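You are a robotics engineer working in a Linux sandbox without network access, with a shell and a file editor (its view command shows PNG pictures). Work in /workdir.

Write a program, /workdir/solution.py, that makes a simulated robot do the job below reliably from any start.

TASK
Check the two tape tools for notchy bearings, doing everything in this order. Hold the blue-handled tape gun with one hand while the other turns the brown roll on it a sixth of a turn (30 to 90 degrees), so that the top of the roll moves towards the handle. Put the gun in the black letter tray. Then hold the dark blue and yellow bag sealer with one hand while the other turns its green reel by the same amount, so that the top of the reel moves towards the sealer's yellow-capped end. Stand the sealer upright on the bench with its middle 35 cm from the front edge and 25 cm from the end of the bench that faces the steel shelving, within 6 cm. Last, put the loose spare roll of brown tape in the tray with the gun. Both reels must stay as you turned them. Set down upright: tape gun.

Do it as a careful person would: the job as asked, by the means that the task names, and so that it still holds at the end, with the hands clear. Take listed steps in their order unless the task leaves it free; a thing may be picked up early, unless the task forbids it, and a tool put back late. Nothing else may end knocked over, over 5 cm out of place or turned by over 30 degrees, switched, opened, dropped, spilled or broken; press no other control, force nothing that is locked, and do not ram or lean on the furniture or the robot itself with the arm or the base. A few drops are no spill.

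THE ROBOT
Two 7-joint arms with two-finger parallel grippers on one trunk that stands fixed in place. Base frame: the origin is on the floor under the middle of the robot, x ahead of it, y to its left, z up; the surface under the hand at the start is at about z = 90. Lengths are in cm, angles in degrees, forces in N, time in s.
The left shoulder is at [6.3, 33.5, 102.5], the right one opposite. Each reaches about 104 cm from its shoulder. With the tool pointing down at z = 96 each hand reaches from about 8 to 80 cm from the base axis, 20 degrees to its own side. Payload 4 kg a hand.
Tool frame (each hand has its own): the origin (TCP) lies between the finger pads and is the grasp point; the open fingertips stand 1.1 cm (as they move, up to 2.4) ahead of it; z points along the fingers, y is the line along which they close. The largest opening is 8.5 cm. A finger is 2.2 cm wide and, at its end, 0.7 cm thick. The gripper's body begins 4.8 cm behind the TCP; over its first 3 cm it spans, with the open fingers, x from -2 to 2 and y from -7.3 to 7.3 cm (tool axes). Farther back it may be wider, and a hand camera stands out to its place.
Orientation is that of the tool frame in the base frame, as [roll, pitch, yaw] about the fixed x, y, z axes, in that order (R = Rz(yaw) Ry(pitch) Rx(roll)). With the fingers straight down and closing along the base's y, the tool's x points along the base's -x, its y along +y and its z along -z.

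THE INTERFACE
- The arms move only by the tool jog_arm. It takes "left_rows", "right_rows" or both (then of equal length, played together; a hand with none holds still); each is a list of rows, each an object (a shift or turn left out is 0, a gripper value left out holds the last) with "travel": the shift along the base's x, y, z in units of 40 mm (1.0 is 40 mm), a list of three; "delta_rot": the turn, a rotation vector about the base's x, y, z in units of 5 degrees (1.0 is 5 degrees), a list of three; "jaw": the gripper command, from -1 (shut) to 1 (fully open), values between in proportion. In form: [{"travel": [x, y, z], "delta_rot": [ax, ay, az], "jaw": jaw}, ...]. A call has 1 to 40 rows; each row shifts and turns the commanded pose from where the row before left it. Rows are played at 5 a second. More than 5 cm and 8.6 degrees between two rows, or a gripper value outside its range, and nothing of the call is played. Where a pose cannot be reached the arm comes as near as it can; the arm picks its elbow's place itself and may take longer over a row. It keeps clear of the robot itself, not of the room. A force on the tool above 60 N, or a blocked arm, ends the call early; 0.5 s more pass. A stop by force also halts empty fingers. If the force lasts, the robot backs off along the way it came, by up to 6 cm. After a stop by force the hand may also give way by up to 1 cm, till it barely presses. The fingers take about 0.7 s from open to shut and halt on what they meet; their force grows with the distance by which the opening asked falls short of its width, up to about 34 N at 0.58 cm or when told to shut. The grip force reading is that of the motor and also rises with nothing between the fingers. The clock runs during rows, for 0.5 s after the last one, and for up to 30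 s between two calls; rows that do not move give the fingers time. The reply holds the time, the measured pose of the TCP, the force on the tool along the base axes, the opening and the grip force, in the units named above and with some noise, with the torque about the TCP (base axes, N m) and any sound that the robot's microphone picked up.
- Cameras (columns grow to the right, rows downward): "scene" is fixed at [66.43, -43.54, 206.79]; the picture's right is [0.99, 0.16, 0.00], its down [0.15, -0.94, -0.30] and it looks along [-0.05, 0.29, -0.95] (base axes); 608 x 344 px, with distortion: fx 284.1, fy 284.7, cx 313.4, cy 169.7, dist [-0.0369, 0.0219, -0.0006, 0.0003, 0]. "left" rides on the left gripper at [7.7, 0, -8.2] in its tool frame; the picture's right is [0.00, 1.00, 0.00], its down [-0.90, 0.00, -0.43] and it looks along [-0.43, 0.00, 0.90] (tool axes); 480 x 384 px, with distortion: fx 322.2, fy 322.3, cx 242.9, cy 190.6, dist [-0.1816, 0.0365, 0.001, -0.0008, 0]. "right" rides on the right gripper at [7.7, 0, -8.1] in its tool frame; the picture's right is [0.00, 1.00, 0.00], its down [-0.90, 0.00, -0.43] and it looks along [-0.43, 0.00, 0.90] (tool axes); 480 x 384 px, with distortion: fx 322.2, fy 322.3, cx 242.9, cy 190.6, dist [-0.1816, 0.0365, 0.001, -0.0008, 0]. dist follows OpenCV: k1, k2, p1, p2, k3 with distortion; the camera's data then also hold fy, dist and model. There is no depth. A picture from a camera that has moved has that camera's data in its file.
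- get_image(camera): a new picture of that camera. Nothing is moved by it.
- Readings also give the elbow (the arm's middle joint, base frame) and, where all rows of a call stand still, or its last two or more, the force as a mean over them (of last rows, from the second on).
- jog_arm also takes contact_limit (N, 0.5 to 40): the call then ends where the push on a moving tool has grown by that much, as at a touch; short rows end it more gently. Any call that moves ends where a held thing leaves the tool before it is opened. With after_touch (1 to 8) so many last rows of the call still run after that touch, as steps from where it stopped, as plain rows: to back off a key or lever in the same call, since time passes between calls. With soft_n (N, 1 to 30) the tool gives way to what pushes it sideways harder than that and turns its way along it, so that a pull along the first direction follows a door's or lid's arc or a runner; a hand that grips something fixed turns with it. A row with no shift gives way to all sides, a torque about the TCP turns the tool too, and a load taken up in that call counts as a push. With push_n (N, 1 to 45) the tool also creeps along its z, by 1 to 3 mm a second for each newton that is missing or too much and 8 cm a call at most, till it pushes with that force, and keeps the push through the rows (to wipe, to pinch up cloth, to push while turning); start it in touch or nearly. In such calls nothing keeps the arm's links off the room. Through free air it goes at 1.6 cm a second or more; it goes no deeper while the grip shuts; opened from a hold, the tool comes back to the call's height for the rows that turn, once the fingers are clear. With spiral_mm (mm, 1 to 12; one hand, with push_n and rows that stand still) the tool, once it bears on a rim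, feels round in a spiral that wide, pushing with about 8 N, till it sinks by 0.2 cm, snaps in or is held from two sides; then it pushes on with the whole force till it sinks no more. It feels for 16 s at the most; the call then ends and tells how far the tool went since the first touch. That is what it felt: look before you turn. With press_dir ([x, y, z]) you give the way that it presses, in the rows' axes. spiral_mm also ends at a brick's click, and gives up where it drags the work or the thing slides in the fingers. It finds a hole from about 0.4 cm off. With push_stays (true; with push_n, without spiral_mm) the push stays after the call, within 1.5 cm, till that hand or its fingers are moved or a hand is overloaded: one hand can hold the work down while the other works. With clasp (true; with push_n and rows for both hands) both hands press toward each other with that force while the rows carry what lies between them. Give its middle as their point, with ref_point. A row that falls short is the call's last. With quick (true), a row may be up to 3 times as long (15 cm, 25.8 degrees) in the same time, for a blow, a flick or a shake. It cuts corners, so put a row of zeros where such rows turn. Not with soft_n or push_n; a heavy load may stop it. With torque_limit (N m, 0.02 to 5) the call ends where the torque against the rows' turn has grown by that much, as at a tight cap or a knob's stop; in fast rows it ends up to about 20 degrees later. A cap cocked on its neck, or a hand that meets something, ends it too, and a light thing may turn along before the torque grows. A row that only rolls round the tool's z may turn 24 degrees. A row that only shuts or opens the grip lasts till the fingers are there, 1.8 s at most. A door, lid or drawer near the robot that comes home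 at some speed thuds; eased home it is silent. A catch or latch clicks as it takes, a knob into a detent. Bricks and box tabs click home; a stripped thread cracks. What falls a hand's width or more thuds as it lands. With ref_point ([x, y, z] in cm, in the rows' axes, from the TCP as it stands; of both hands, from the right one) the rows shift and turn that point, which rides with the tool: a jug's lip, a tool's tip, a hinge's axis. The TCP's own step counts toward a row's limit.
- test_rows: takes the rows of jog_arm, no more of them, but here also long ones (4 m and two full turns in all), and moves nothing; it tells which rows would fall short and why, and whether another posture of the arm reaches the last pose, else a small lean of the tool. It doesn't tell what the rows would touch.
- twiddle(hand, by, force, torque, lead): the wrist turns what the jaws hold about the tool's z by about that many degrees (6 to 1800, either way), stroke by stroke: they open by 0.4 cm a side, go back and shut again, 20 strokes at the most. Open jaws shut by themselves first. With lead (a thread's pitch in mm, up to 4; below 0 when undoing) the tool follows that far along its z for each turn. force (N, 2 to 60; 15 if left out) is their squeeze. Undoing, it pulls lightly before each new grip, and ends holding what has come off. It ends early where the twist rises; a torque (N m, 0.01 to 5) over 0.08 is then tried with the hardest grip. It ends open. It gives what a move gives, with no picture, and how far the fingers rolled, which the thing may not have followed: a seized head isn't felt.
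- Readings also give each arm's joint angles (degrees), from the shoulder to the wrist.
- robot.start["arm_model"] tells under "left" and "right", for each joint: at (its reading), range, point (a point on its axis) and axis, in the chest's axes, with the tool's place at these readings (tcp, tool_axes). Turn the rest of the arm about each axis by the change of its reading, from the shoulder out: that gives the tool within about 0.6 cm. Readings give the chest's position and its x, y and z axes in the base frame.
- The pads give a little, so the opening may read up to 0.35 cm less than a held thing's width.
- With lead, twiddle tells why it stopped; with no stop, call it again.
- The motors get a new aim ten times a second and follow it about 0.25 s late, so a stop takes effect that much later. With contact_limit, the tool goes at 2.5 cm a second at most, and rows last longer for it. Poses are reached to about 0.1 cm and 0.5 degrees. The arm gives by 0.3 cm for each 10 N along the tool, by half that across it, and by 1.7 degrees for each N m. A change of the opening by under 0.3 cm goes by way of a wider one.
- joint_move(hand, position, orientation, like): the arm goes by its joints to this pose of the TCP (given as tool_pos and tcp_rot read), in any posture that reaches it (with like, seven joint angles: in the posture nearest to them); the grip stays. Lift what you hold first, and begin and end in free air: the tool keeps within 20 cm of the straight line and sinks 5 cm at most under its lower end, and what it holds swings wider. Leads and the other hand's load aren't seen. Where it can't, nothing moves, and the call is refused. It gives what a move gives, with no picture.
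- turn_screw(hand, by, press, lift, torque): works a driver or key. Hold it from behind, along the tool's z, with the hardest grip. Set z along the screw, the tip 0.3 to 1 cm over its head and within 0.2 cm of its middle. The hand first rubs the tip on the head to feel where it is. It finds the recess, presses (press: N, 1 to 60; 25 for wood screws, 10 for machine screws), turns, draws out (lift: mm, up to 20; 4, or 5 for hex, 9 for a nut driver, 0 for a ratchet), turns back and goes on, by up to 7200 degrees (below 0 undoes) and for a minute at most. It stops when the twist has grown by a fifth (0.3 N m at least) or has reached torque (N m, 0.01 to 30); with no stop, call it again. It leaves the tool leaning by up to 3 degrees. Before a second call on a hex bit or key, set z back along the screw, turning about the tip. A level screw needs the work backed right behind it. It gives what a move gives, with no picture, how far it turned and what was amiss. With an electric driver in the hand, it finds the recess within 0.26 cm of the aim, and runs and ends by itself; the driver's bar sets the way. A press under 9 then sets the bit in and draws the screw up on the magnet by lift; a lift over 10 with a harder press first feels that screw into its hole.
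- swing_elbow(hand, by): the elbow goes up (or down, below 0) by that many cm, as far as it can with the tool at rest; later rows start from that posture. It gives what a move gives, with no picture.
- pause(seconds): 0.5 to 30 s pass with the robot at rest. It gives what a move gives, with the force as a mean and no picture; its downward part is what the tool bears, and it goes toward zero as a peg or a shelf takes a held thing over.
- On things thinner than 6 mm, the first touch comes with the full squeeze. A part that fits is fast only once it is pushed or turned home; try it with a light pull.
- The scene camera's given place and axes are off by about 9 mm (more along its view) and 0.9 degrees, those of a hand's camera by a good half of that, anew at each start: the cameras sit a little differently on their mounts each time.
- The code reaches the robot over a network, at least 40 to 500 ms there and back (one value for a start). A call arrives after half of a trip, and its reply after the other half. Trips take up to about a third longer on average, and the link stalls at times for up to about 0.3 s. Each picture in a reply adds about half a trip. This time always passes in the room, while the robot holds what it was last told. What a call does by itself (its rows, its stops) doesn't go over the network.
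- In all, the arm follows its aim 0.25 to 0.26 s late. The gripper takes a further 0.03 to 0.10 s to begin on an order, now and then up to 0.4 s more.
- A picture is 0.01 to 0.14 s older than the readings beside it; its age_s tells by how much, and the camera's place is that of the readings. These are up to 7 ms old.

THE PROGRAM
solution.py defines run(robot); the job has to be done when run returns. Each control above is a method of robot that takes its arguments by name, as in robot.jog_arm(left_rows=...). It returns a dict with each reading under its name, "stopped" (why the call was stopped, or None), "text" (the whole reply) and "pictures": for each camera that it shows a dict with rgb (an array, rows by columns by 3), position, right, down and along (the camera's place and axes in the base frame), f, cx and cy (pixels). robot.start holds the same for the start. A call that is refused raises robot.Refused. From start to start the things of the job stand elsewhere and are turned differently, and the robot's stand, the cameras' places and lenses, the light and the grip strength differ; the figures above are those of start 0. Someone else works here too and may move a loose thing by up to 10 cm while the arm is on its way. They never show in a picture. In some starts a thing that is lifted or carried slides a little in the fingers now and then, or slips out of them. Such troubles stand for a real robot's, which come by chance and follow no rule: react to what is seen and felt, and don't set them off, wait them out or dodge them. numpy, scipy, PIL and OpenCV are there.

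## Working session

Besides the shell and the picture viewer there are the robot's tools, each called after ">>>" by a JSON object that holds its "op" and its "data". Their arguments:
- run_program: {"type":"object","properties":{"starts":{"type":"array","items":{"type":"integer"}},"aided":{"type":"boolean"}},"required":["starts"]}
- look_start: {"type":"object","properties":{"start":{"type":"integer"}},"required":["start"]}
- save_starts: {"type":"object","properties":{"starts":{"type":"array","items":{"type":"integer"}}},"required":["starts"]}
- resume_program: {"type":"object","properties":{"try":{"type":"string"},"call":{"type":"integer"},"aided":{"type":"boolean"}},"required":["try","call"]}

Start 0 reads:
time_s: 0.0
left_tool_pos: [35.36, 12.84, 115.61]
left_tcp_rot: [-180.0, 0.0, 180.0]
left_force: [0.2, 0.2, -0.2]
left_ft_torque: [0.02, 0.07, 0.01]
left_gripper_width: 8.52
left_finger_force: 0.2
left_joint angles: [29.7, 6.0, -5.2, 80.0, 0.5, 94.0, 145.1]
left_elbow: [10.24, 31.33, 144.41]
right_tool_pos: [34.88, -14.14, 115.61]
right_tcp_rot: [180.0, 0.0, 180.0]
right_force: [-0.3, -0.1, 0.1]
right_ft_torque: [0.03, 0.01, -0.02]
right_gripper_width: 8.53
right_finger_force: 0.1
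right_joint angles: [12.3, 5.3, -23.2, 81.3, 2.1, 93.9, 144.7]
right_elbow: [9.59, -32.61, 144.29]
chest position: [0.0, 0.01, 102.49]
chest axes: [[1.0, -0.0002, 0.0], [0.0002, 1.0, 0.0], [0.0, 0.0, 1.0]]
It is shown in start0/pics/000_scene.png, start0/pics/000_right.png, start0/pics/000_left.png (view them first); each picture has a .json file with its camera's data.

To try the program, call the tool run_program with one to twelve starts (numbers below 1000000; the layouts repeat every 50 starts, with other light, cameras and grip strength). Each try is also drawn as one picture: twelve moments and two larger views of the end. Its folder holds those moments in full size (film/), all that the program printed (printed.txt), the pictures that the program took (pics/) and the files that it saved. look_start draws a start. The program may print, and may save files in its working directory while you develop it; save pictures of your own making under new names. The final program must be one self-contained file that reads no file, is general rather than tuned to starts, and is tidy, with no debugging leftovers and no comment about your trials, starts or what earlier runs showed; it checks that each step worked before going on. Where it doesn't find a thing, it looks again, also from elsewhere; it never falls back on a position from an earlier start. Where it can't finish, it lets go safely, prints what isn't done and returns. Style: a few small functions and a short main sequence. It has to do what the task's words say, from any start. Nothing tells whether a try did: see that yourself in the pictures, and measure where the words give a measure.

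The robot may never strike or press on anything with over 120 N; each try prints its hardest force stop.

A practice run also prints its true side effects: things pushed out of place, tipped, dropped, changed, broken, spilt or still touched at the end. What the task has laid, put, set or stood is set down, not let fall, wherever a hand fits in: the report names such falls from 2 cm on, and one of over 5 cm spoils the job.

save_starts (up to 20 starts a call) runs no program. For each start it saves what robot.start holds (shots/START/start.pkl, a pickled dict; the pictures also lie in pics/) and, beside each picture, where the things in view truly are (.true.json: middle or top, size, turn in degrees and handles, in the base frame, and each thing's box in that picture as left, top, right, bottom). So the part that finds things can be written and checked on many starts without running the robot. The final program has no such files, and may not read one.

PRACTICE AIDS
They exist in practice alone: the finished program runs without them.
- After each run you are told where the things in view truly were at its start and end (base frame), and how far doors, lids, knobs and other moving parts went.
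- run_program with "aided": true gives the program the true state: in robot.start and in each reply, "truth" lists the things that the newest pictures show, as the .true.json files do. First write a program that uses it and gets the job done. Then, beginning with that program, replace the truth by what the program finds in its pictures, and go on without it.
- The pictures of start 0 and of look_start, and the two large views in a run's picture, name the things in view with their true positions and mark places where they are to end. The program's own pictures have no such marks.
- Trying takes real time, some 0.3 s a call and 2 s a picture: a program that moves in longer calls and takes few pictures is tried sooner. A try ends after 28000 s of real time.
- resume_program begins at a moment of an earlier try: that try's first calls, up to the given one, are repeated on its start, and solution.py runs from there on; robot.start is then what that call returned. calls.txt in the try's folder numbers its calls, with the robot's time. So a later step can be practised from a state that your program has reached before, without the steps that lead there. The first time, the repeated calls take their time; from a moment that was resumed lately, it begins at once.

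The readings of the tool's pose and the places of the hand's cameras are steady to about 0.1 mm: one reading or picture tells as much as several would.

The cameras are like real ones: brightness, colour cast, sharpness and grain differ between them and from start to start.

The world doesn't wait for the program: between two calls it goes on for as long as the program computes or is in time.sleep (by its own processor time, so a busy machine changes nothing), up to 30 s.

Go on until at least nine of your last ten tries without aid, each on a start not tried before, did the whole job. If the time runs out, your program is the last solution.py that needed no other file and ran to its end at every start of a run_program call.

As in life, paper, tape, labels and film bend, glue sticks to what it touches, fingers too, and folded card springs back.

```bash
cd /workdir; ls -laR . | head -50; cat start0/pics/*.json; nproc; python3 -c "import numpy, scipy, cv2, PIL; print(numpy.__version__, scipy.__version__, cv2.__version__, PIL.__version__)"; python3 --version; pip list 2>/dev/null
```

```text
.:
total 16
drwxr-xr-x  4 agent agent 4096 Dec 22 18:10 .
drwxr-xr-x 22 root  root  4096 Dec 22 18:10 ..
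drwxr-xr-x  2 agent agent 4096 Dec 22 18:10 pics
drwxr-xr-x  3 agent agent 4096 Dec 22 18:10 start0

./pics:
total 8
drwxr-xr-x 2 agent agent 4096 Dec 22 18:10 .
drwxr-xr-x 4 agent agent 4096 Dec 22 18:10 ..

./start0:
total 12
drwxr-xr-x 3 agent agent 4096 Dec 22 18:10 .
drwxr-xr-x 4 agent agent 4096 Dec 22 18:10 ..
drwxr-xr-x 2 agent agent 4096 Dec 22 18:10 pics

./start0/pics:
total 720
drwxr-xr-x 2 agent agent   4096 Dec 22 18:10 .
drwxr-xr-x 3 agent agent   4096 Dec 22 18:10 ..
-rw-r--r-- 1 agent agent    269 Jan  1  1970 000_left.json
-rw-r--r-- 1 agent agent 225755 Jan  1  1970 000_left.png
-rw-r--r-- 1 agent agent    272 Jan  1  1970 000_right.json
-rw-r--r-- 1 agent agent 219673 Jan  1  1970 000_right.png
-rw-r--r-- 1 agent agent    273 Jan  1  1970 000_scene.json
-rw-r--r-- 1 agent agent 265509 Jan  1  1970 000_scene.png
{"position": [27.61, 12.83, 123.7], "right": [-0.0015, 1.0, 0.0003], "down": [0.9028, 0.0012, 0.4301], "along": [0.4301, 0.001, -0.9028], "f": 322.2, "cx": 242.9, "cy": 190.6, "fy": 322.3, "dist": [-0.1816, 0.0365, 0.001, -0.0008, 0], "model": "radial", "age_s": 0.054}{"position": [27.18, -14.16, 123.84], "right": [-0.0014, 1.0, 0.0007], "down": [0.9027, 0.0009, 0.4303], "along": [0.4303, 0.0012, -0.9027], "f": 322.2, "cx": 242.9, "cy": 190.6, "fy": 322.3, "dist": [-0.1816, 0.0365, 0.001, -0.0008, 0], "model": "radial", "age_s": 0.047}{"position": [66.43, -43.54, 206.79], "right": [0.987, 0.1607, 0.0], "down": [0.1534, -0.9422, -0.298], "along": [-0.0479, 0.2941, -0.9546], "f": 284.1, "cx": 313.4, "cy": 169.7, "fy": 284.7, "dist": [-0.0369, 0.0219, -0.0006, 0.0003, 0], "model": "radial", "age_s": 0.044}2
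2.3.5 1.16.1 4.12.0 12.3.0
Python 3.13.15
```

View /workdir/start0/pics/000_scene.png

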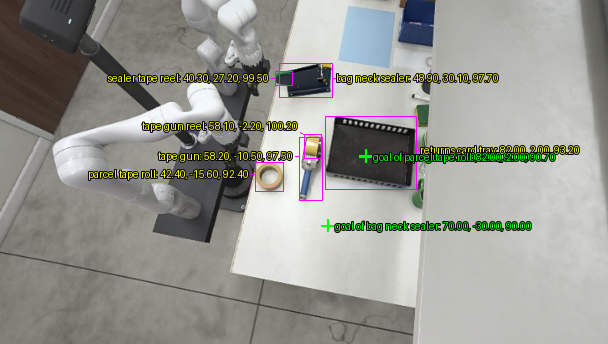

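View /workdir/start0/pics/000_right.png

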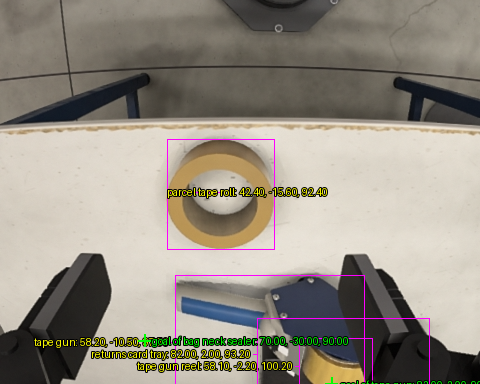

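View /workdir/start0/pics/000_left.png

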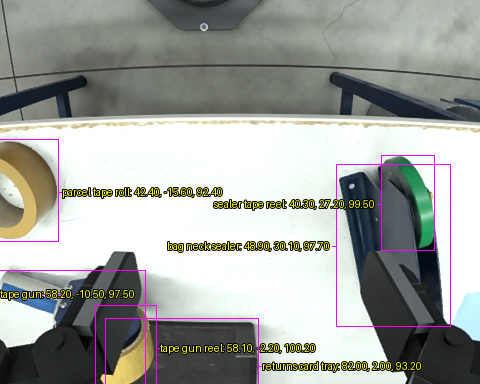

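>>> {"op": "save_starts", "data": {"starts": [0,1,2,3,4,5,6,7,8,9,10,11,12,13,14,15,16,17,18,19]}}

```text
shots/0: start.pkl, pics/000_scene.true.json, pics/000_right.true.json, pics/000_left.true.json
shots/1: start.pkl, pics/000_scene.true.json, pics/000_right.true.json, pics/000_left.true.json
shots/2: start.pkl, pics/000_scene.true.json, pics/000_right.true.json, pics/000_left.true.json
shots/3: start.pkl, pics/000_scene.true.json, pics/000_right.true.json, pics/000_left.true.json
shots/4: start.pkl, pics/000_scene.true.json, pics/000_right.true.json, pics/000_left.true.json
shots/5: start.pkl, pics/000_scene.true.json, pics/000_right.true.json, pics/000_left.true.json
shots/6: start.pkl, pics/000_scene.true.json, pics/000_right.true.json, pics/000_left.true.json
shots/7: start.pkl, pics/000_scene.true.json, pics/000_right.true.json, pics/000_left.true.json
shots/8: start.pkl, pics/000_scene.true.json, pics/000_right.true.json, pics/000_left.true.json
shots/9: start.pkl, pics/000_scene.true.json, pics/000_right.true.json, pics/000_left.true.json
shots/10: start.pkl, pics/000_scene.true.json, pics/000_right.true.json, pics/000_left.true.json
shots/11: start.pkl, pics/000_scene.true.json, pics/000_right.true.json, pics/000_left.true.json
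shots/12: start.pkl, pics/000_scene.true.json, pics/000_right.true.json, pics/000_left.true.json
shots/13: start.pkl, pics/000_scene.true.json, pics/000_right.true.json, pics/000_left.true.json
shots/14: start.pkl, pics/000_scene.true.json, pics/000_right.true.json, pics/000_left.true.json
shots/15: start.pkl, pics/000_scene.true.json, pics/000_right.true.json, pics/000_left.true.json
shots/16: start.pkl, pics/000_scene.true.json, pics/000_right.true.json, pics/000_left.true.json
shots/17: start.pkl, pics/000_scene.true.json, pics/000_right.true.json, pics/000_left.true.json
shots/18: start.pkl, pics/000_scene.true.json, pics/000_right.true.json, pics/000_left.true.json
shots/19: start.pkl, pics/000_scene.true.json, pics/000_right.true.json, pics/000_left.true.json
```

```bash
cd /workdir; ls shots/0 shots/0/pics; python3 -c "
import json,pickle
print(json.dumps(json.load(open('shots/0/pics/000_scene.true.json')),indent=0)[:6000].replace('\n',' '))
d=pickle.load(open('shots/0/start.pkl','rb'))
for k,v in d.items():
    if k=='pictures':
        for c,p in v.items(): print(c,{kk:(vv if kk!='rgb' else vv.shape) for kk,vv in p.items()})
    else: print(k,v)
"
```

```text
shots/0:
pics
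start.pkl

shots/0/pics:
000_left.json
000_left.png
000_left.true.json
000_right.json
000_right.png
000_right.true.json
000_scene.json
000_scene.png
000_scene.true.json
{ "time_s": 0.0, "things": [ { "name": "tape gun", "centre": [ 58.2, -10.5, 97.5 ], "size": [ 6.5, 23.4, 15.1 ], "yaw": -2.0, "tilt": 0, "foot_top_z": [ 90.0, 105.1 ], "box": [ 299, 137, 322, 200 ] }, { "name": "tape gun reel", "centre": [ 58.1, -2.2, 100.2 ], "moves": "turns", "axis": [ 1.0, -0.03, 0.0 ], "pivot": [ 58.1, -2.2, 100.2 ], "now": 0.0, "shut_open": [ 0.0, 360.0 ], "box": [ 304, 134, 321, 158 ] }, { "name": "card tray", "top": [ 82.0, 2.0, 90.4 ], "size": [ 24.0, 33.0 ], "yaw": -90.0 }, { "name": "bag neck sealer", "centre": [ 48.9, 30.1, 97.7 ], "size": [ 7.7, 22.8, 15.4 ], "yaw": 108.0, "tilt": 0, "foot_top_z": [ 90.0, 105.3 ], "box": [ 279, 63, 332, 97 ] }, { "name": "sealer tape reel", "centre": [ 40.3, 27.2, 99.5 ], "moves": "turns", "axis": [ -0.32, 0.95, 0.0 ], "pivot": [ 40.3, 27.2, 99.5 ], "now": -0.0, "shut_open": [ 0.0, 360.0 ], "box": [ 275, 71, 292, 85 ] }, { "name": "packing bench end", "top": [ 78.5, -33.5, 90.0 ], "size": [ 41.0, 24.0 ], "yaw": -90.0 }, { "name": "parcel tape roll", "centre": [ 42.4, -15.6, 92.4 ], "size": [ 10.8, 10.8, 4.8 ], "yaw": -178.0, "tilt": 0, "foot_top_z": [ 90.0, 94.8 ], "box": [ 255, 162, 283, 191 ] }, { "name": "returns card tray", "centre": [ 82.0, 2.0, 93.2 ], "size": [ 25.5, 34.5, 6.5 ], "yaw": -90.0, "tilt": 0, "foot_top_z": [ 90.0, 96.5 ], "box": [ 325, 116, 416, 189 ] } ] }
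stopped None
text time_s: 0.0
left_tool_pos: [35.36, 12.84, 115.61]
left_tcp_rot: [-180.0, 0.0, 180.0]
left_force: [0.2, 0.2, -0.2]
left_ft_torque: [0.02, 0.07, 0.01]
left_gripper_width: 8.52
left_finger_force: 0.2
left_joint angles: [29.7, 6.0, -5.2, 80.0, 0.5, 94.0, 145.1]
left_elbow: [10.24, 31.33, 144.41]
right_tool_pos: [34.88, -14.14, 115.61]
right_tcp_rot: [180.0, 0.0, 180.0]
right_force: [-0.3, -0.1, 0.1]
right_ft_torque: [0.03, 0.01, -0.02]
right_gripper_width: 8.53
right_finger_force: 0.1
right_joint angles: [12.3, 5.3, -23.2, 81.3, 2.1, 93.9, 144.7]
right_elbow: [9.59, -32.61, 144.29]
chest position: [0.0, 0.01, 102.49]
chest axes: [[1.0, -0.0002, 0.0], [0.0002, 1.0, 0.0], [0.0, 0.0, 1.0]]
time_s 0.0
left_tool_pos [35.36, 12.84, 115.61]
left_tcp_rot [-180.0, 0.0, 180.0]
left_force [0.2, 0.2, -0.2]
left_ft_torque [0.02, 0.07, 0.01]
left_gripper_width 8.52
left_finger_force 0.2
left_joint angles [29.7, 6.0, -5.2, 80.0, 0.5, 94.0, 145.1]
left_elbow [10.24, 31.33, 144.41]
right_tool_pos [34.88, -14.14, 115.61]
right_tcp_rot [180.0, 0.0, 180.0]
right_force [-0.3, -0.1, 0.1]
right_ft_torque [0.03, 0.01, -0.02]
right_gripper_width 8.53
right_finger_force 0.1
right_joint angles [12.3, 5.3, -23.2, 81.3, 2.1, 93.9, 144.7]
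right_elbow [9.59, -32.61, 144.29]
chest position [0.0, 0.01, 102.49]
chest axes [[1.0, -0.0002, 0.0], [0.0002, 1.0, 0.0], [0.0, 0.0, 1.0]]
scene {'position': array([ 66.43, -43.54, 206.79]), 'right': array([0.987 , 0.1607, 0.    ]), 'down': array([ 0.1534, -0.9422, -0.298 ]), 'along': array([-0.0479,  0.2941, -0.9546]), 'f': 284.1, 'cx': 313.4, 'cy': 169.7, 'fy': 284.7, 'dist': array([-0.0369,  0.0219, -0.0006,  0.0003,  0.    ]), 'model': 'radial', 'age_s': 0.044, 'rgb': (344, 608, 3)}
right {'position': array([ 27.18, -14.16, 123.84]), 'right': array([-1.4e-03,  1.0e+00,  7.0e-04]), 'down': array([9.027e-01, 9.000e-04, 4.303e-01]), 'along': array([ 0.4303,  0.0012, -0.9027]), 'f': 322.2, 'cx': 242.9, 'cy': 190.6, 'fy': 322.3, 'dist': array([-0.1816,  0.0365,  0.001 , -0.0008,  0.    ]), 'model': 'radial', 'age_s': 0.047, 'rgb': (384, 480, 3)}
left {'position': array([ 27.61,  12.83, 123.7 ]), 'right': array([-1.5e-03,  1.0e+00,  3.0e-04]), 'down': array([0.9028, 0.0012, 0.4301]), 'along': array([ 0.4301,  0.001 , -0.9028]), 'f': 322.2, 'cx': 242.9, 'cy': 190.6, 'fy': 322.3, 'dist': array([-0.1816,  0.0365,  0.001 , -0.0008,  0.    ]), 'model': 'radial', 'age_s': 0.054, 'rgb': (384, 480, 3)}
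arm_model {'left': {'at': [29.74, 5.96, -5.19, 80.04, 0.54, 94.03, 145.15], 'range': [[-175.0, 175.0], [-126.0, 126.0], [-175.0, 175.0], [2.0, 145.0], [-175.0, 175.0], [-117.0, 117.0], [-175.0, 175.0]], 'point': [[6.0, 33.0, -12.84], [6.27, 33.47, 0.0], [8.48, 32.94, 20.92], [10.01, 31.33, 41.85], [26.7, 18.92, 43.32], [35.36, 12.87, 44.07], [35.36, 12.86, 27.32]], 'axis': [[0.0, 0.0, -1.0], [0.4961, 0.8683, 0.0], [0.0901, -0.0515, 0.9946], [0.5721, 0.8201, -0.0094], [0.8185, -0.5702, 0.0702], [0.5716, 0.8205, 0.0], [0.0, 0.0, -1.0]], 'slides': [False, False, False, False, False, False, False], 'tcp': [35.36, 12.86, 13.12], 'tool_axes': [[-1.0, 0.0001, 0.0], [0.0001, 1.0, 0.0], [0.0, 0.0, -1.0]]}, 'right': {'at': [12.28, 5.26, -23.24, 81.26, 2.08, 93.86, 144.69], 'range': [[-175.0, 175.0], [-126.0, 126.0], [-175.0, 175.0], [2.0, 145.0], [-175.0, 175.0], [-117.0, 117.0], [-175.0, 175.0]], 'point': [[6.0, -33.0, -12.84], [6.11, -33.53, 0.0], [8.14, -33.74, 20.95], [9.65, -32.81, 41.92], [26.25, -20.27, 43.36], [34.87, -14.15, 44.08], [34.87, -14.13, 27.34]], 'axis': [[0.0, 0.0, 1.0], [-0.2127, 0.9771, 0.0], [-0.0896, -0.0195, -0.9958], [-0.5794, 0.8142, 0.0362], [-0.8143, -0.5765, -0.0681], [-0.5778, 0.8162, 0.0], [-0.0006, -0.0005, 1.0]], 'slides': [False, False, False, False, False, False, False], 'tcp': [34.88, -14.12, 13.13], 'tool_axes': [[-1.0, 0.0003, -0.0006], [0.0003, 1.0, 0.0005], [0.0006, 0.0005, -1.0]]}}
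```

>>> {"op": "save_starts", "data": {"starts": [20,21,22,23,24,25,26,27,28,29,30,31,32,33,34,35,36,37,38,39]}}

```text
shots/20: start.pkl, pics/000_scene.true.json, pics/000_right.true.json, pics/000_left.true.json
shots/21: start.pkl, pics/000_scene.true.json, pics/000_right.true.json, pics/000_left.true.json
shots/22: start.pkl, pics/000_scene.true.json, pics/000_right.true.json, pics/000_left.true.json
shots/23: start.pkl, pics/000_scene.true.json, pics/000_right.true.json, pics/000_left.true.json
shots/24: start.pkl, pics/000_scene.true.json, pics/000_right.true.json, pics/000_left.true.json
shots/25: start.pkl, pics/000_scene.true.json, pics/000_right.true.json, pics/000_left.true.json
shots/26: start.pkl, pics/000_scene.true.json, pics/000_right.true.json, pics/000_left.true.json
shots/27: start.pkl, pics/000_scene.true.json, pics/000_right.true.json, pics/000_left.true.json
shots/28: start.pkl, pics/000_scene.true.json, pics/000_right.true.json, pics/000_left.true.json
shots/29: start.pkl, pics/000_scene.true.json, pics/000_right.true.json, pics/000_left.true.json
shots/30: start.pkl, pics/000_scene.true.json, pics/000_right.true.json, pics/000_left.true.json
shots/31: start.pkl, pics/000_scene.true.json, pics/000_right.true.json, pics/000_left.true.json
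shots/32: start.pkl, pics/000_scene.true.json, pics/000_right.true.json, pics/000_left.true.json
shots/33: start.pkl, pics/000_scene.true.json, pics/000_right.true.json, pics/000_left.true.json
shots/34: start.pkl, pics/000_scene.true.json, pics/000_right.true.json, pics/000_left.true.json
shots/35: start.pkl, pics/000_scene.true.json, pics/000_right.true.json, pics/000_left.true.json
shots/36: start.pkl, pics/000_scene.true.json, pics/000_right.true.json, pics/000_left.true.json
shots/37: start.pkl, pics/000_scene.true.json, pics/000_right.true.json, pics/000_left.true.json
shots/38: start.pkl, pics/000_scene.true.json, pics/000_right.true.json, pics/000_left.true.json
shots/39: start.pkl, pics/000_scene.true.json, pics/000_right.true.json, pics/000_left.true.json
```

>>> {"op": "save_starts", "data": {"starts": [40,41,42,43,44,45,46,47,48,49]}}

```text
shots/40: start.pkl, pics/000_scene.true.json, pics/000_right.true.json, pics/000_left.true.json
shots/41: start.pkl, pics/000_scene.true.json, pics/000_right.true.json, pics/000_left.true.json
shots/42: start.pkl, pics/000_scene.true.json, pics/000_right.true.json, pics/000_left.true.json
shots/43: start.pkl, pics/000_scene.true.json, pics/000_right.true.json, pics/000_left.true.json
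shots/44: start.pkl, pics/000_scene.true.json, pics/000_right.true.json, pics/000_left.true.json
shots/45: start.pkl, pics/000_scene.true.json, pics/000_right.true.json, pics/000_left.true.json
shots/46: start.pkl, pics/000_scene.true.json, pics/000_right.true.json, pics/000_left.true.json
shots/47: start.pkl, pics/000_scene.true.json, pics/000_right.true.json, pics/000_left.true.json
shots/48: start.pkl, pics/000_scene.true.json, pics/000_right.true.json, pics/000_left.true.json
shots/49: start.pkl, pics/000_scene.true.json, pics/000_right.true.json, pics/000_left.true.json
```

```bash
cd /workdir; mkdir -p dev; cat > dev/list.py <<'E'
import json,pickle,numpy as np
for s in range(50):
    T={}
    for c in ['scene','left','right']:
        for t in json.load(open(f'shots/{s}/pics/000_{c}.true.json'))['things']: T.setdefault(t['name'],t)
    d=pickle.load(open(f'shots/{s}/start.pkl','rb'))
    def f(n):
        t=T.get(n)
        if t is None: return 'None'
        return '%s y%s'%(t.get('centre',t.get('top')),t.get('yaw'))
    print(s,'G',f('tape gun'),'S',f('bag neck sealer'),'R',f('parcel tape roll'),'T',f('returns card tray'),'B',f('packing bench end'), 'cam',d['pictures']['scene']['position'].round(0), set(T)-{'tape gun','bag neck sealer','parcel tape roll','returns card tray','packing bench end','tape gun reel','card tray','sealer tape reel'})
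E
python3 dev/list.py
python3 - <<'E'
from PIL import Image
for k in range(0,50,12):
    W=Image.new('RGB',(608*3,344*4))
    for i,s in enumerate(range(k,min(k+12,50))):
        W.paste(Image.open(f'/workdir/shots/{s}/pics/000_scene.png'),(608*(i%3),344*(i//3)))
    W.save(f'/workdir/dev/m{k}.png')
E
```

```text
0 G [58.2, -10.5, 97.5] y-2.0 S [48.9, 30.1, 97.7] y108.0 R [42.4, -15.6, 92.4] y-178.0 T [82.0, 2.0, 93.2] y-90.0 B [78.5, -33.5, 90.0] y-90.0 cam [ 66. -44. 207.] set()
1 G [53.8, -16.0, 97.5] y4.0 S [51.1, 23.1, 97.7] y143.0 R [53.5, 3.9, 92.4] y105.0 T [80.6, 3.6, 93.2] y163.0 B [78.5, -33.5, 90.0] y-90.0 cam [ 72. -47. 203.] {'tape gun roller'}
2 G [60.2, -18.4, 97.5] y38.0 S [76.3, 26.2, 97.7] y-114.0 R [61.7, 3.8, 92.4] y44.0 T [92.0, 2.0, 93.2] y-90.0 B [88.5, -33.5, 90.0] y-90.0 cam [ 86. -43. 204.] {'tape gun roller'}
3 G [55.1, -22.1, 97.5] y-7.0 S [60.5, 31.6, 97.7] y120.0 R [49.1, 5.8, 92.4] y105.0 T [82.0, 2.0, 93.2] y-90.0 B [78.5, -33.5, 90.0] y-90.0 cam [ 58.   3. 211.] {'tape gun roller'}
4 G [65.8, -17.2, 97.5] y-7.0 S [59.0, 30.7, 97.7] y134.0 R [61.3, 7.4, 92.4] y86.0 T [88.5, 2.3, 93.2] y174.0 B [83.5, -33.5, 90.0] y-90.0 cam [ 70.   6. 210.] set()
5 G [58.7, -33.8, 97.5] y-32.0 S [54.9, 18.5, 97.7] y100.0 R [60.4, 3.6, 92.4] y180.0 T [86.8, 3.0, 93.2] y171.0 B [83.5, -38.5, 90.0] y-90.0 cam [ 72. -49. 205.] {'sealer tape arm'}
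6 G [62.9, -24.8, 97.5] y42.0 S [50.2, 22.0, 97.7] y172.0 R [60.0, 2.4, 92.4] y-98.0 T [92.0, -3.0, 93.2] y-90.0 B [88.5, -38.5, 90.0] y-90.0 cam [ 71. -24. 214.] {'sealer tape arm'}
7 G [67.9, -31.8, 97.5] y-44.0 S [64.4, 18.7, 97.7] y170.0 R [62.6, -3.2, 92.4] y47.0 T [92.0, -3.0, 93.2] y-90.0 B [88.5, -38.5, 90.0] y-90.0 cam [ 80. -32. 208.] {'tape gun roller', 'sealer tape arm'}
8 G [64.4, -30.1, 97.5] y-5.0 S [53.5, 22.9, 97.7] y110.0 R [59.5, -5.0, 92.4] y-88.0 T [89.3, 19.0, 93.2] y4.0 B [88.5, -33.5, 90.0] y-90.0 cam [ 86. -38. 209.] {'sealer tape arm'}
9 G [57.9, -20.6, 97.5] y31.0 S [62.9, 20.4, 97.7] y-180.0 R [47.6, 0.3, 92.4] y111.0 T [87.0, 2.0, 93.2] y-90.0 B [83.5, -33.5, 90.0] y-90.0 cam [ 32. -23. 202.] {'tape gun roller', 'sealer tape arm'}
10 G [49.3, -24.8, 97.5] y1.0 S [57.6, 25.2, 97.7] y158.0 R [41.3, 4.1, 92.4] y128.0 T [78.1, -2.8, 93.2] y-88.0 B [78.5, -33.5, 90.0] y-90.0 cam [ 98. -88. 161.] {'tape gun roller'}
11 G [57.7, -19.2, 97.5] y0.0 S [77.2, 26.7, 97.7] y-162.0 R [45.0, 6.5, 92.4] y-82.0 T [87.0, -3.0, 93.2] y-90.0 B [83.5, -38.5, 90.0] y-90.0 cam [ 78.  -5. 213.] set()
12 G [43.0, -19.0, 97.5] y26.0 S [58.7, 29.8, 97.7] y-170.0 R [47.5, 9.2, 92.4] y74.0 T [83.2, 4.5, 93.2] y173.0 B [78.5, -33.5, 90.0] y-90.0 cam [ 55.   3. 215.] {'tape gun roller', 'sealer tape arm'}
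13 G [69.8, -22.7, 97.5] y22.0 S [51.9, 21.3, 97.7] y156.0 R [47.1, -4.9, 92.4] y64.0 T [84.6, 24.3, 93.2] y-7.0 B [83.5, -28.5, 90.0] y-90.0 cam [ 67. -18. 211.] set()
14 G [54.5, -19.1, 97.5] y-11.0 S [49.6, 29.5, 97.7] y-136.0 R [42.6, 7.5, 92.4] y133.0 T [75.7, 9.2, 93.2] y-179.0 B [78.5, -28.5, 90.0] y-90.0 cam [  62. -110.  198.] {'sealer tape arm'}
15 G [59.5, -32.6, 97.5] y-37.0 S [55.0, 18.6, 97.7] y180.0 R [43.1, -8.9, 92.4] y-153.0 T [82.0, -3.0, 93.2] y-90.0 B [78.5, -38.5, 90.0] y-90.0 cam [ 80. -19. 210.] {'sealer tape arm'}
16 G [48.9, -21.3, 97.5] y0.0 S [60.7, 28.6, 97.7] y-123.0 R [60.6, -10.3, 92.4] y-68.0 T [87.3, -1.8, 93.2] y-172.0 B [83.5, -38.5, 90.0] y-90.0 cam [ 73. -31. 213.] {'tape gun roller'}
17 G [50.3, -13.6, 97.5] y-31.0 S [64.1, 33.2, 97.7] y-173.0 R [45.1, 16.9, 92.4] y-95.0 T [87.0, 7.0, 93.2] y-90.0 B [83.5, -28.5, 90.0] y-90.0 cam [ 35.  -9. 209.] set()
18 G [43.7, -13.5, 97.5] y2.0 S [54.2, 39.0, 97.7] y171.0 R [39.8, 18.2, 92.4] y-176.0 T [77.2, 11.9, 93.2] y5.0 B [78.5, -28.5, 90.0] y-90.0 cam [ 75.  -6. 216.] {'tape gun roller'}
19 G [67.0, -27.4, 97.5] y41.0 S [54.8, 22.4, 97.7] y107.0 R [47.5, -1.4, 92.4] y62.0 T [82.3, 8.3, 93.2] y-5.0 B [83.5, -28.5, 90.0] y-90.0 cam [ 61. -45. 203.] {'sealer tape arm'}
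20 G [55.3, -23.3, 97.5] y0.0 S [44.1, 29.2, 97.7] y127.0 R [57.1, -4.4, 92.4] y-97.0 T [82.0, -3.0, 93.2] y-90.0 B [78.5, -38.5, 90.0] y-90.0 cam [ 81. -44. 208.] {'tape gun roller', 'sealer tape arm'}
21 G [61.1, -9.7, 97.5] y20.0 S [76.8, 33.1, 97.7] y146.0 R [46.0, 15.8, 92.4] y-169.0 T [87.0, 7.0, 93.2] y-90.0 B [83.5, -28.5, 90.0] y-90.0 cam [ 76. -45. 206.] set()
22 G [60.3, -18.3, 97.5] y0.0 S [62.4, 29.5, 97.7] y-114.0 R [47.2, -12.6, 92.4] y72.0 T [88.7, 1.7, 93.2] y1.0 B [83.5, -33.5, 90.0] y-90.0 cam [ 75. -27. 212.] {'tape gun roller', 'sealer tape arm'}
23 G [60.3, -13.3, 97.5] y0.0 S [64.1, 35.8, 97.7] y-117.0 R [55.4, 8.4, 92.4] y-147.0 T [87.0, 7.0, 93.2] y-90.0 B [83.5, -28.5, 90.0] y-90.0 cam [ 70. -22. 209.] {'tape gun roller'}
24 G [54.7, -22.0, 97.5] y12.0 S [70.9, 26.7, 97.7] y105.0 R [46.5, 0.8, 92.4] y136.0 T [81.4, -3.3, 93.2] y-7.0 B [83.5, -38.5, 90.0] y-90.0 cam [ 59. -44. 209.] {'tape gun roller'}
25 G [57.8, -12.0, 97.5] y-20.0 S [50.7, 19.5, 97.7] y-107.0 R [42.3, -11.0, 92.4] y2.0 T [79.4, 3.7, 93.2] y179.0 B [78.5, -33.5, 90.0] y-90.0 cam [ 55. -49. 201.] {'sealer tape arm'}
26 G [46.7, -19.5, 97.5] y-15.0 S [63.2, 31.1, 97.7] y-135.0 R [46.5, 6.2, 92.4] y-45.0 T [87.0, 2.0, 93.2] y-90.0 B [83.5, -33.5, 90.0] y-90.0 cam [ 61. -20. 214.] {'tape gun roller'}
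27 G [57.4, -31.8, 97.5] y-48.0 S [56.6, 16.5, 97.7] y136.0 R [51.9, -8.4, 92.4] y-70.0 T [84.0, 1.8, 93.2] y7.0 B [83.5, -38.5, 90.0] y-90.0 cam [ 54. -84. 185.] {'sealer tape arm'}
28 G [84.0, -31.0, 97.5] y-64.0 S [63.4, 7.8, 97.7] y175.0 R [45.2, -17.5, 92.4] y110.0 T [87.0, 2.0, 93.2] y-90.0 B [83.5, -33.5, 90.0] y-90.0 cam [ 86. -27. 201.] {'sealer tape arm'}
29 G [57.5, -25.5, 97.5] y-43.0 S [60.0, 26.5, 97.7] y-120.0 R [53.8, -2.2, 92.4] y93.0 T [87.0, -3.0, 93.2] y-90.0 B [83.5, -38.5, 90.0] y-90.0 cam [ 70. -22. 213.] {'sealer tape arm'}
30 G [56.0, -18.9, 97.5] y33.0 S [48.3, 27.9, 97.7] y-143.0 R [61.0, 3.2, 92.4] y-30.0 T [87.0, 2.0, 93.2] y-90.0 B [83.5, -33.5, 90.0] y-90.0 cam [ 75. -88. 175.] {'tape gun roller', 'sealer tape arm'}
31 G [54.5, -31.0, 97.5] y-40.0 S [60.0, 18.6, 97.7] y-180.0 R [47.1, -2.1, 92.4] y-142.0 T [81.1, -4.7, 93.2] y0.0 B [83.5, -38.5, 90.0] y-90.0 cam [ 88. -34. 207.] {'tape gun roller', 'sealer tape arm'}
32 G [60.7, -30.6, 97.5] y-33.0 S [51.4, 15.8, 97.7] y127.0 R [44.0, -4.6, 92.4] y127.0 T [82.0, -3.0, 93.2] y-90.0 B [78.5, -38.5, 90.0] y-90.0 cam [ 59.  -7. 209.] set()
33 G [61.3, -21.6, 97.5] y16.0 S [64.5, 31.4, 97.7] y-149.0 R [46.7, -3.8, 92.4] y-104.0 T [87.0, 2.0, 93.2] y-90.0 B [83.5, -33.5, 90.0] y-90.0 cam [ 33.  -6. 210.] set()
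34 G [60.3, -13.3, 97.5] y0.0 S [47.1, 33.2, 97.7] y178.0 R [48.6, -11.5, 92.4] y-105.0 T [85.6, 10.5, 93.2] y89.0 B [83.5, -28.5, 90.0] y-90.0 cam [ 71.  -6. 212.] {'sealer tape arm'}
35 G [60.1, -20.2, 97.5] y-5.0 S [45.1, 25.4, 97.7] y169.0 R [53.9, 4.6, 92.4] y19.0 T [80.1, 13.7, 93.2] y11.0 B [83.5, -28.5, 90.0] y-90.0 cam [ 68.  -9. 214.] {'tape gun roller', 'sealer tape arm'}
36 G [62.7, -23.6, 97.5] y54.0 S [55.8, 23.7, 97.7] y151.0 R [60.8, 2.2, 92.4] y16.0 T [87.0, 2.0, 93.2] y-90.0 B [83.5, -33.5, 90.0] y-90.0 cam [ 72.  -6. 212.] {'sealer tape arm'}
37 G [75.5, -27.3, 97.5] y51.0 S [63.0, 5.0, 97.7] y-175.0 R [49.6, -15.0, 92.4] y175.0 T [84.9, 11.8, 93.2] y176.0 B [88.5, -38.5, 90.0] y-90.0 cam [ 87.  12. 208.] {'sealer tape arm'}
38 G [56.2, -26.2, 97.5] y17.0 S [46.4, 21.4, 97.7] y97.0 R [42.4, 1.2, 92.4] y-120.0 T [78.7, 4.1, 93.2] y-177.0 B [78.5, -38.5, 90.0] y-90.0 cam [  35. -108.  214.] {'sealer tape arm'}
39 G [46.5, -21.6, 97.5] y61.0 S [47.5, 22.9, 97.7] y160.0 R [52.1, -2.4, 92.4] y167.0 T [73.9, 4.0, 93.2] y177.0 B [78.5, -38.5, 90.0] y-90.0 cam [ 57. -24. 216.] {'tape gun roller'}
40 G [55.3, -18.3, 97.5] y0.0 S [41.4, 28.1, 97.7] y162.0 R [40.5, -16.1, 92.4] y-169.0 T [77.5, 14.8, 93.2] y-10.0 B [78.5, -33.5, 90.0] y-90.0 cam [ 53. -28. 215.] {'tape gun roller'}
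41 G [68.5, -29.3, 97.5] y-22.0 S [59.8, 23.4, 97.7] y-102.0 R [59.2, 0.0, 92.4] y173.0 T [87.0, -3.0, 93.2] y-90.0 B [83.5, -38.5, 90.0] y-90.0 cam [ 64. -27. 211.] {'sealer tape arm'}
42 G [60.3, -13.3, 97.5] y0.0 S [48.4, 25.7, 97.7] y133.0 R [48.6, -7.4, 92.4] y-154.0 T [87.0, 7.0, 93.2] y-90.0 B [83.5, -28.5, 90.0] y-90.0 cam [ 78. -38. 204.] {'tape gun roller'}
43 G [52.5, -13.3, 97.5] y34.0 S [48.9, 32.8, 97.7] y98.0 R [47.6, 18.0, 92.4] y105.0 T [83.7, 10.7, 93.2] y19.0 B [83.5, -28.5, 90.0] y-90.0 cam [ 67. -25. 212.] {'tape gun roller'}
44 G [51.7, -29.6, 97.5] y44.0 S [52.5, 16.8, 97.7] y105.0 R [62.3, -4.8, 92.4] y91.0 T [83.8, -1.4, 93.2] y173.0 B [83.5, -38.5, 90.0] y-90.0 cam [ 83. -50. 204.] {'tape gun roller', 'sealer tape arm'}
45 G [54.1, -3.5, 97.5] y64.0 S [77.9, 23.0, 97.7] y-104.0 R [45.8, 13.3, 92.4] y90.0 T [87.0, 2.0, 93.2] y-90.0 B [83.5, -33.5, 90.0] y-90.0 cam [ 86. -16. 207.] {'tape gun roller'}
46 G [65.8, -34.5, 97.5] y-16.0 S [52.2, 14.9, 97.7] y162.0 R [46.4, -6.6, 92.4] y8.0 T [83.4, 5.2, 93.2] y171.0 B [83.5, -33.5, 90.0] y-90.0 cam [ 91. -84. 175.] {'sealer tape arm'}
47 G [76.6, -26.3, 97.5] y41.0 S [65.6, 2.7, 97.7] y175.0 R [52.7, 26.5, 92.4] y-1.0 T [87.5, 20.2, 93.2] y178.0 B [88.5, -33.5, 90.0] y-90.0 cam [ 28. -77. 178.] {'sealer tape arm'}
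48 G [64.0, -11.4, 97.5] y-6.0 S [69.4, 32.1, 97.7] y-115.0 R [46.5, 6.9, 92.4] y-16.0 T [87.0, 7.0, 93.2] y-90.0 B [83.5, -28.5, 90.0] y-90.0 cam [ 79. -30. 210.] set()
49 G [78.9, -17.2, 97.5] y-73.0 S [65.0, 23.6, 97.7] y180.0 R [53.1, 19.7, 92.4] y18.0 T [87.3, 12.2, 93.2] y8.0 B [88.5, -33.5, 90.0] y-90.0 cam [ 89. -22. 209.] {'sealer tape arm'}
```

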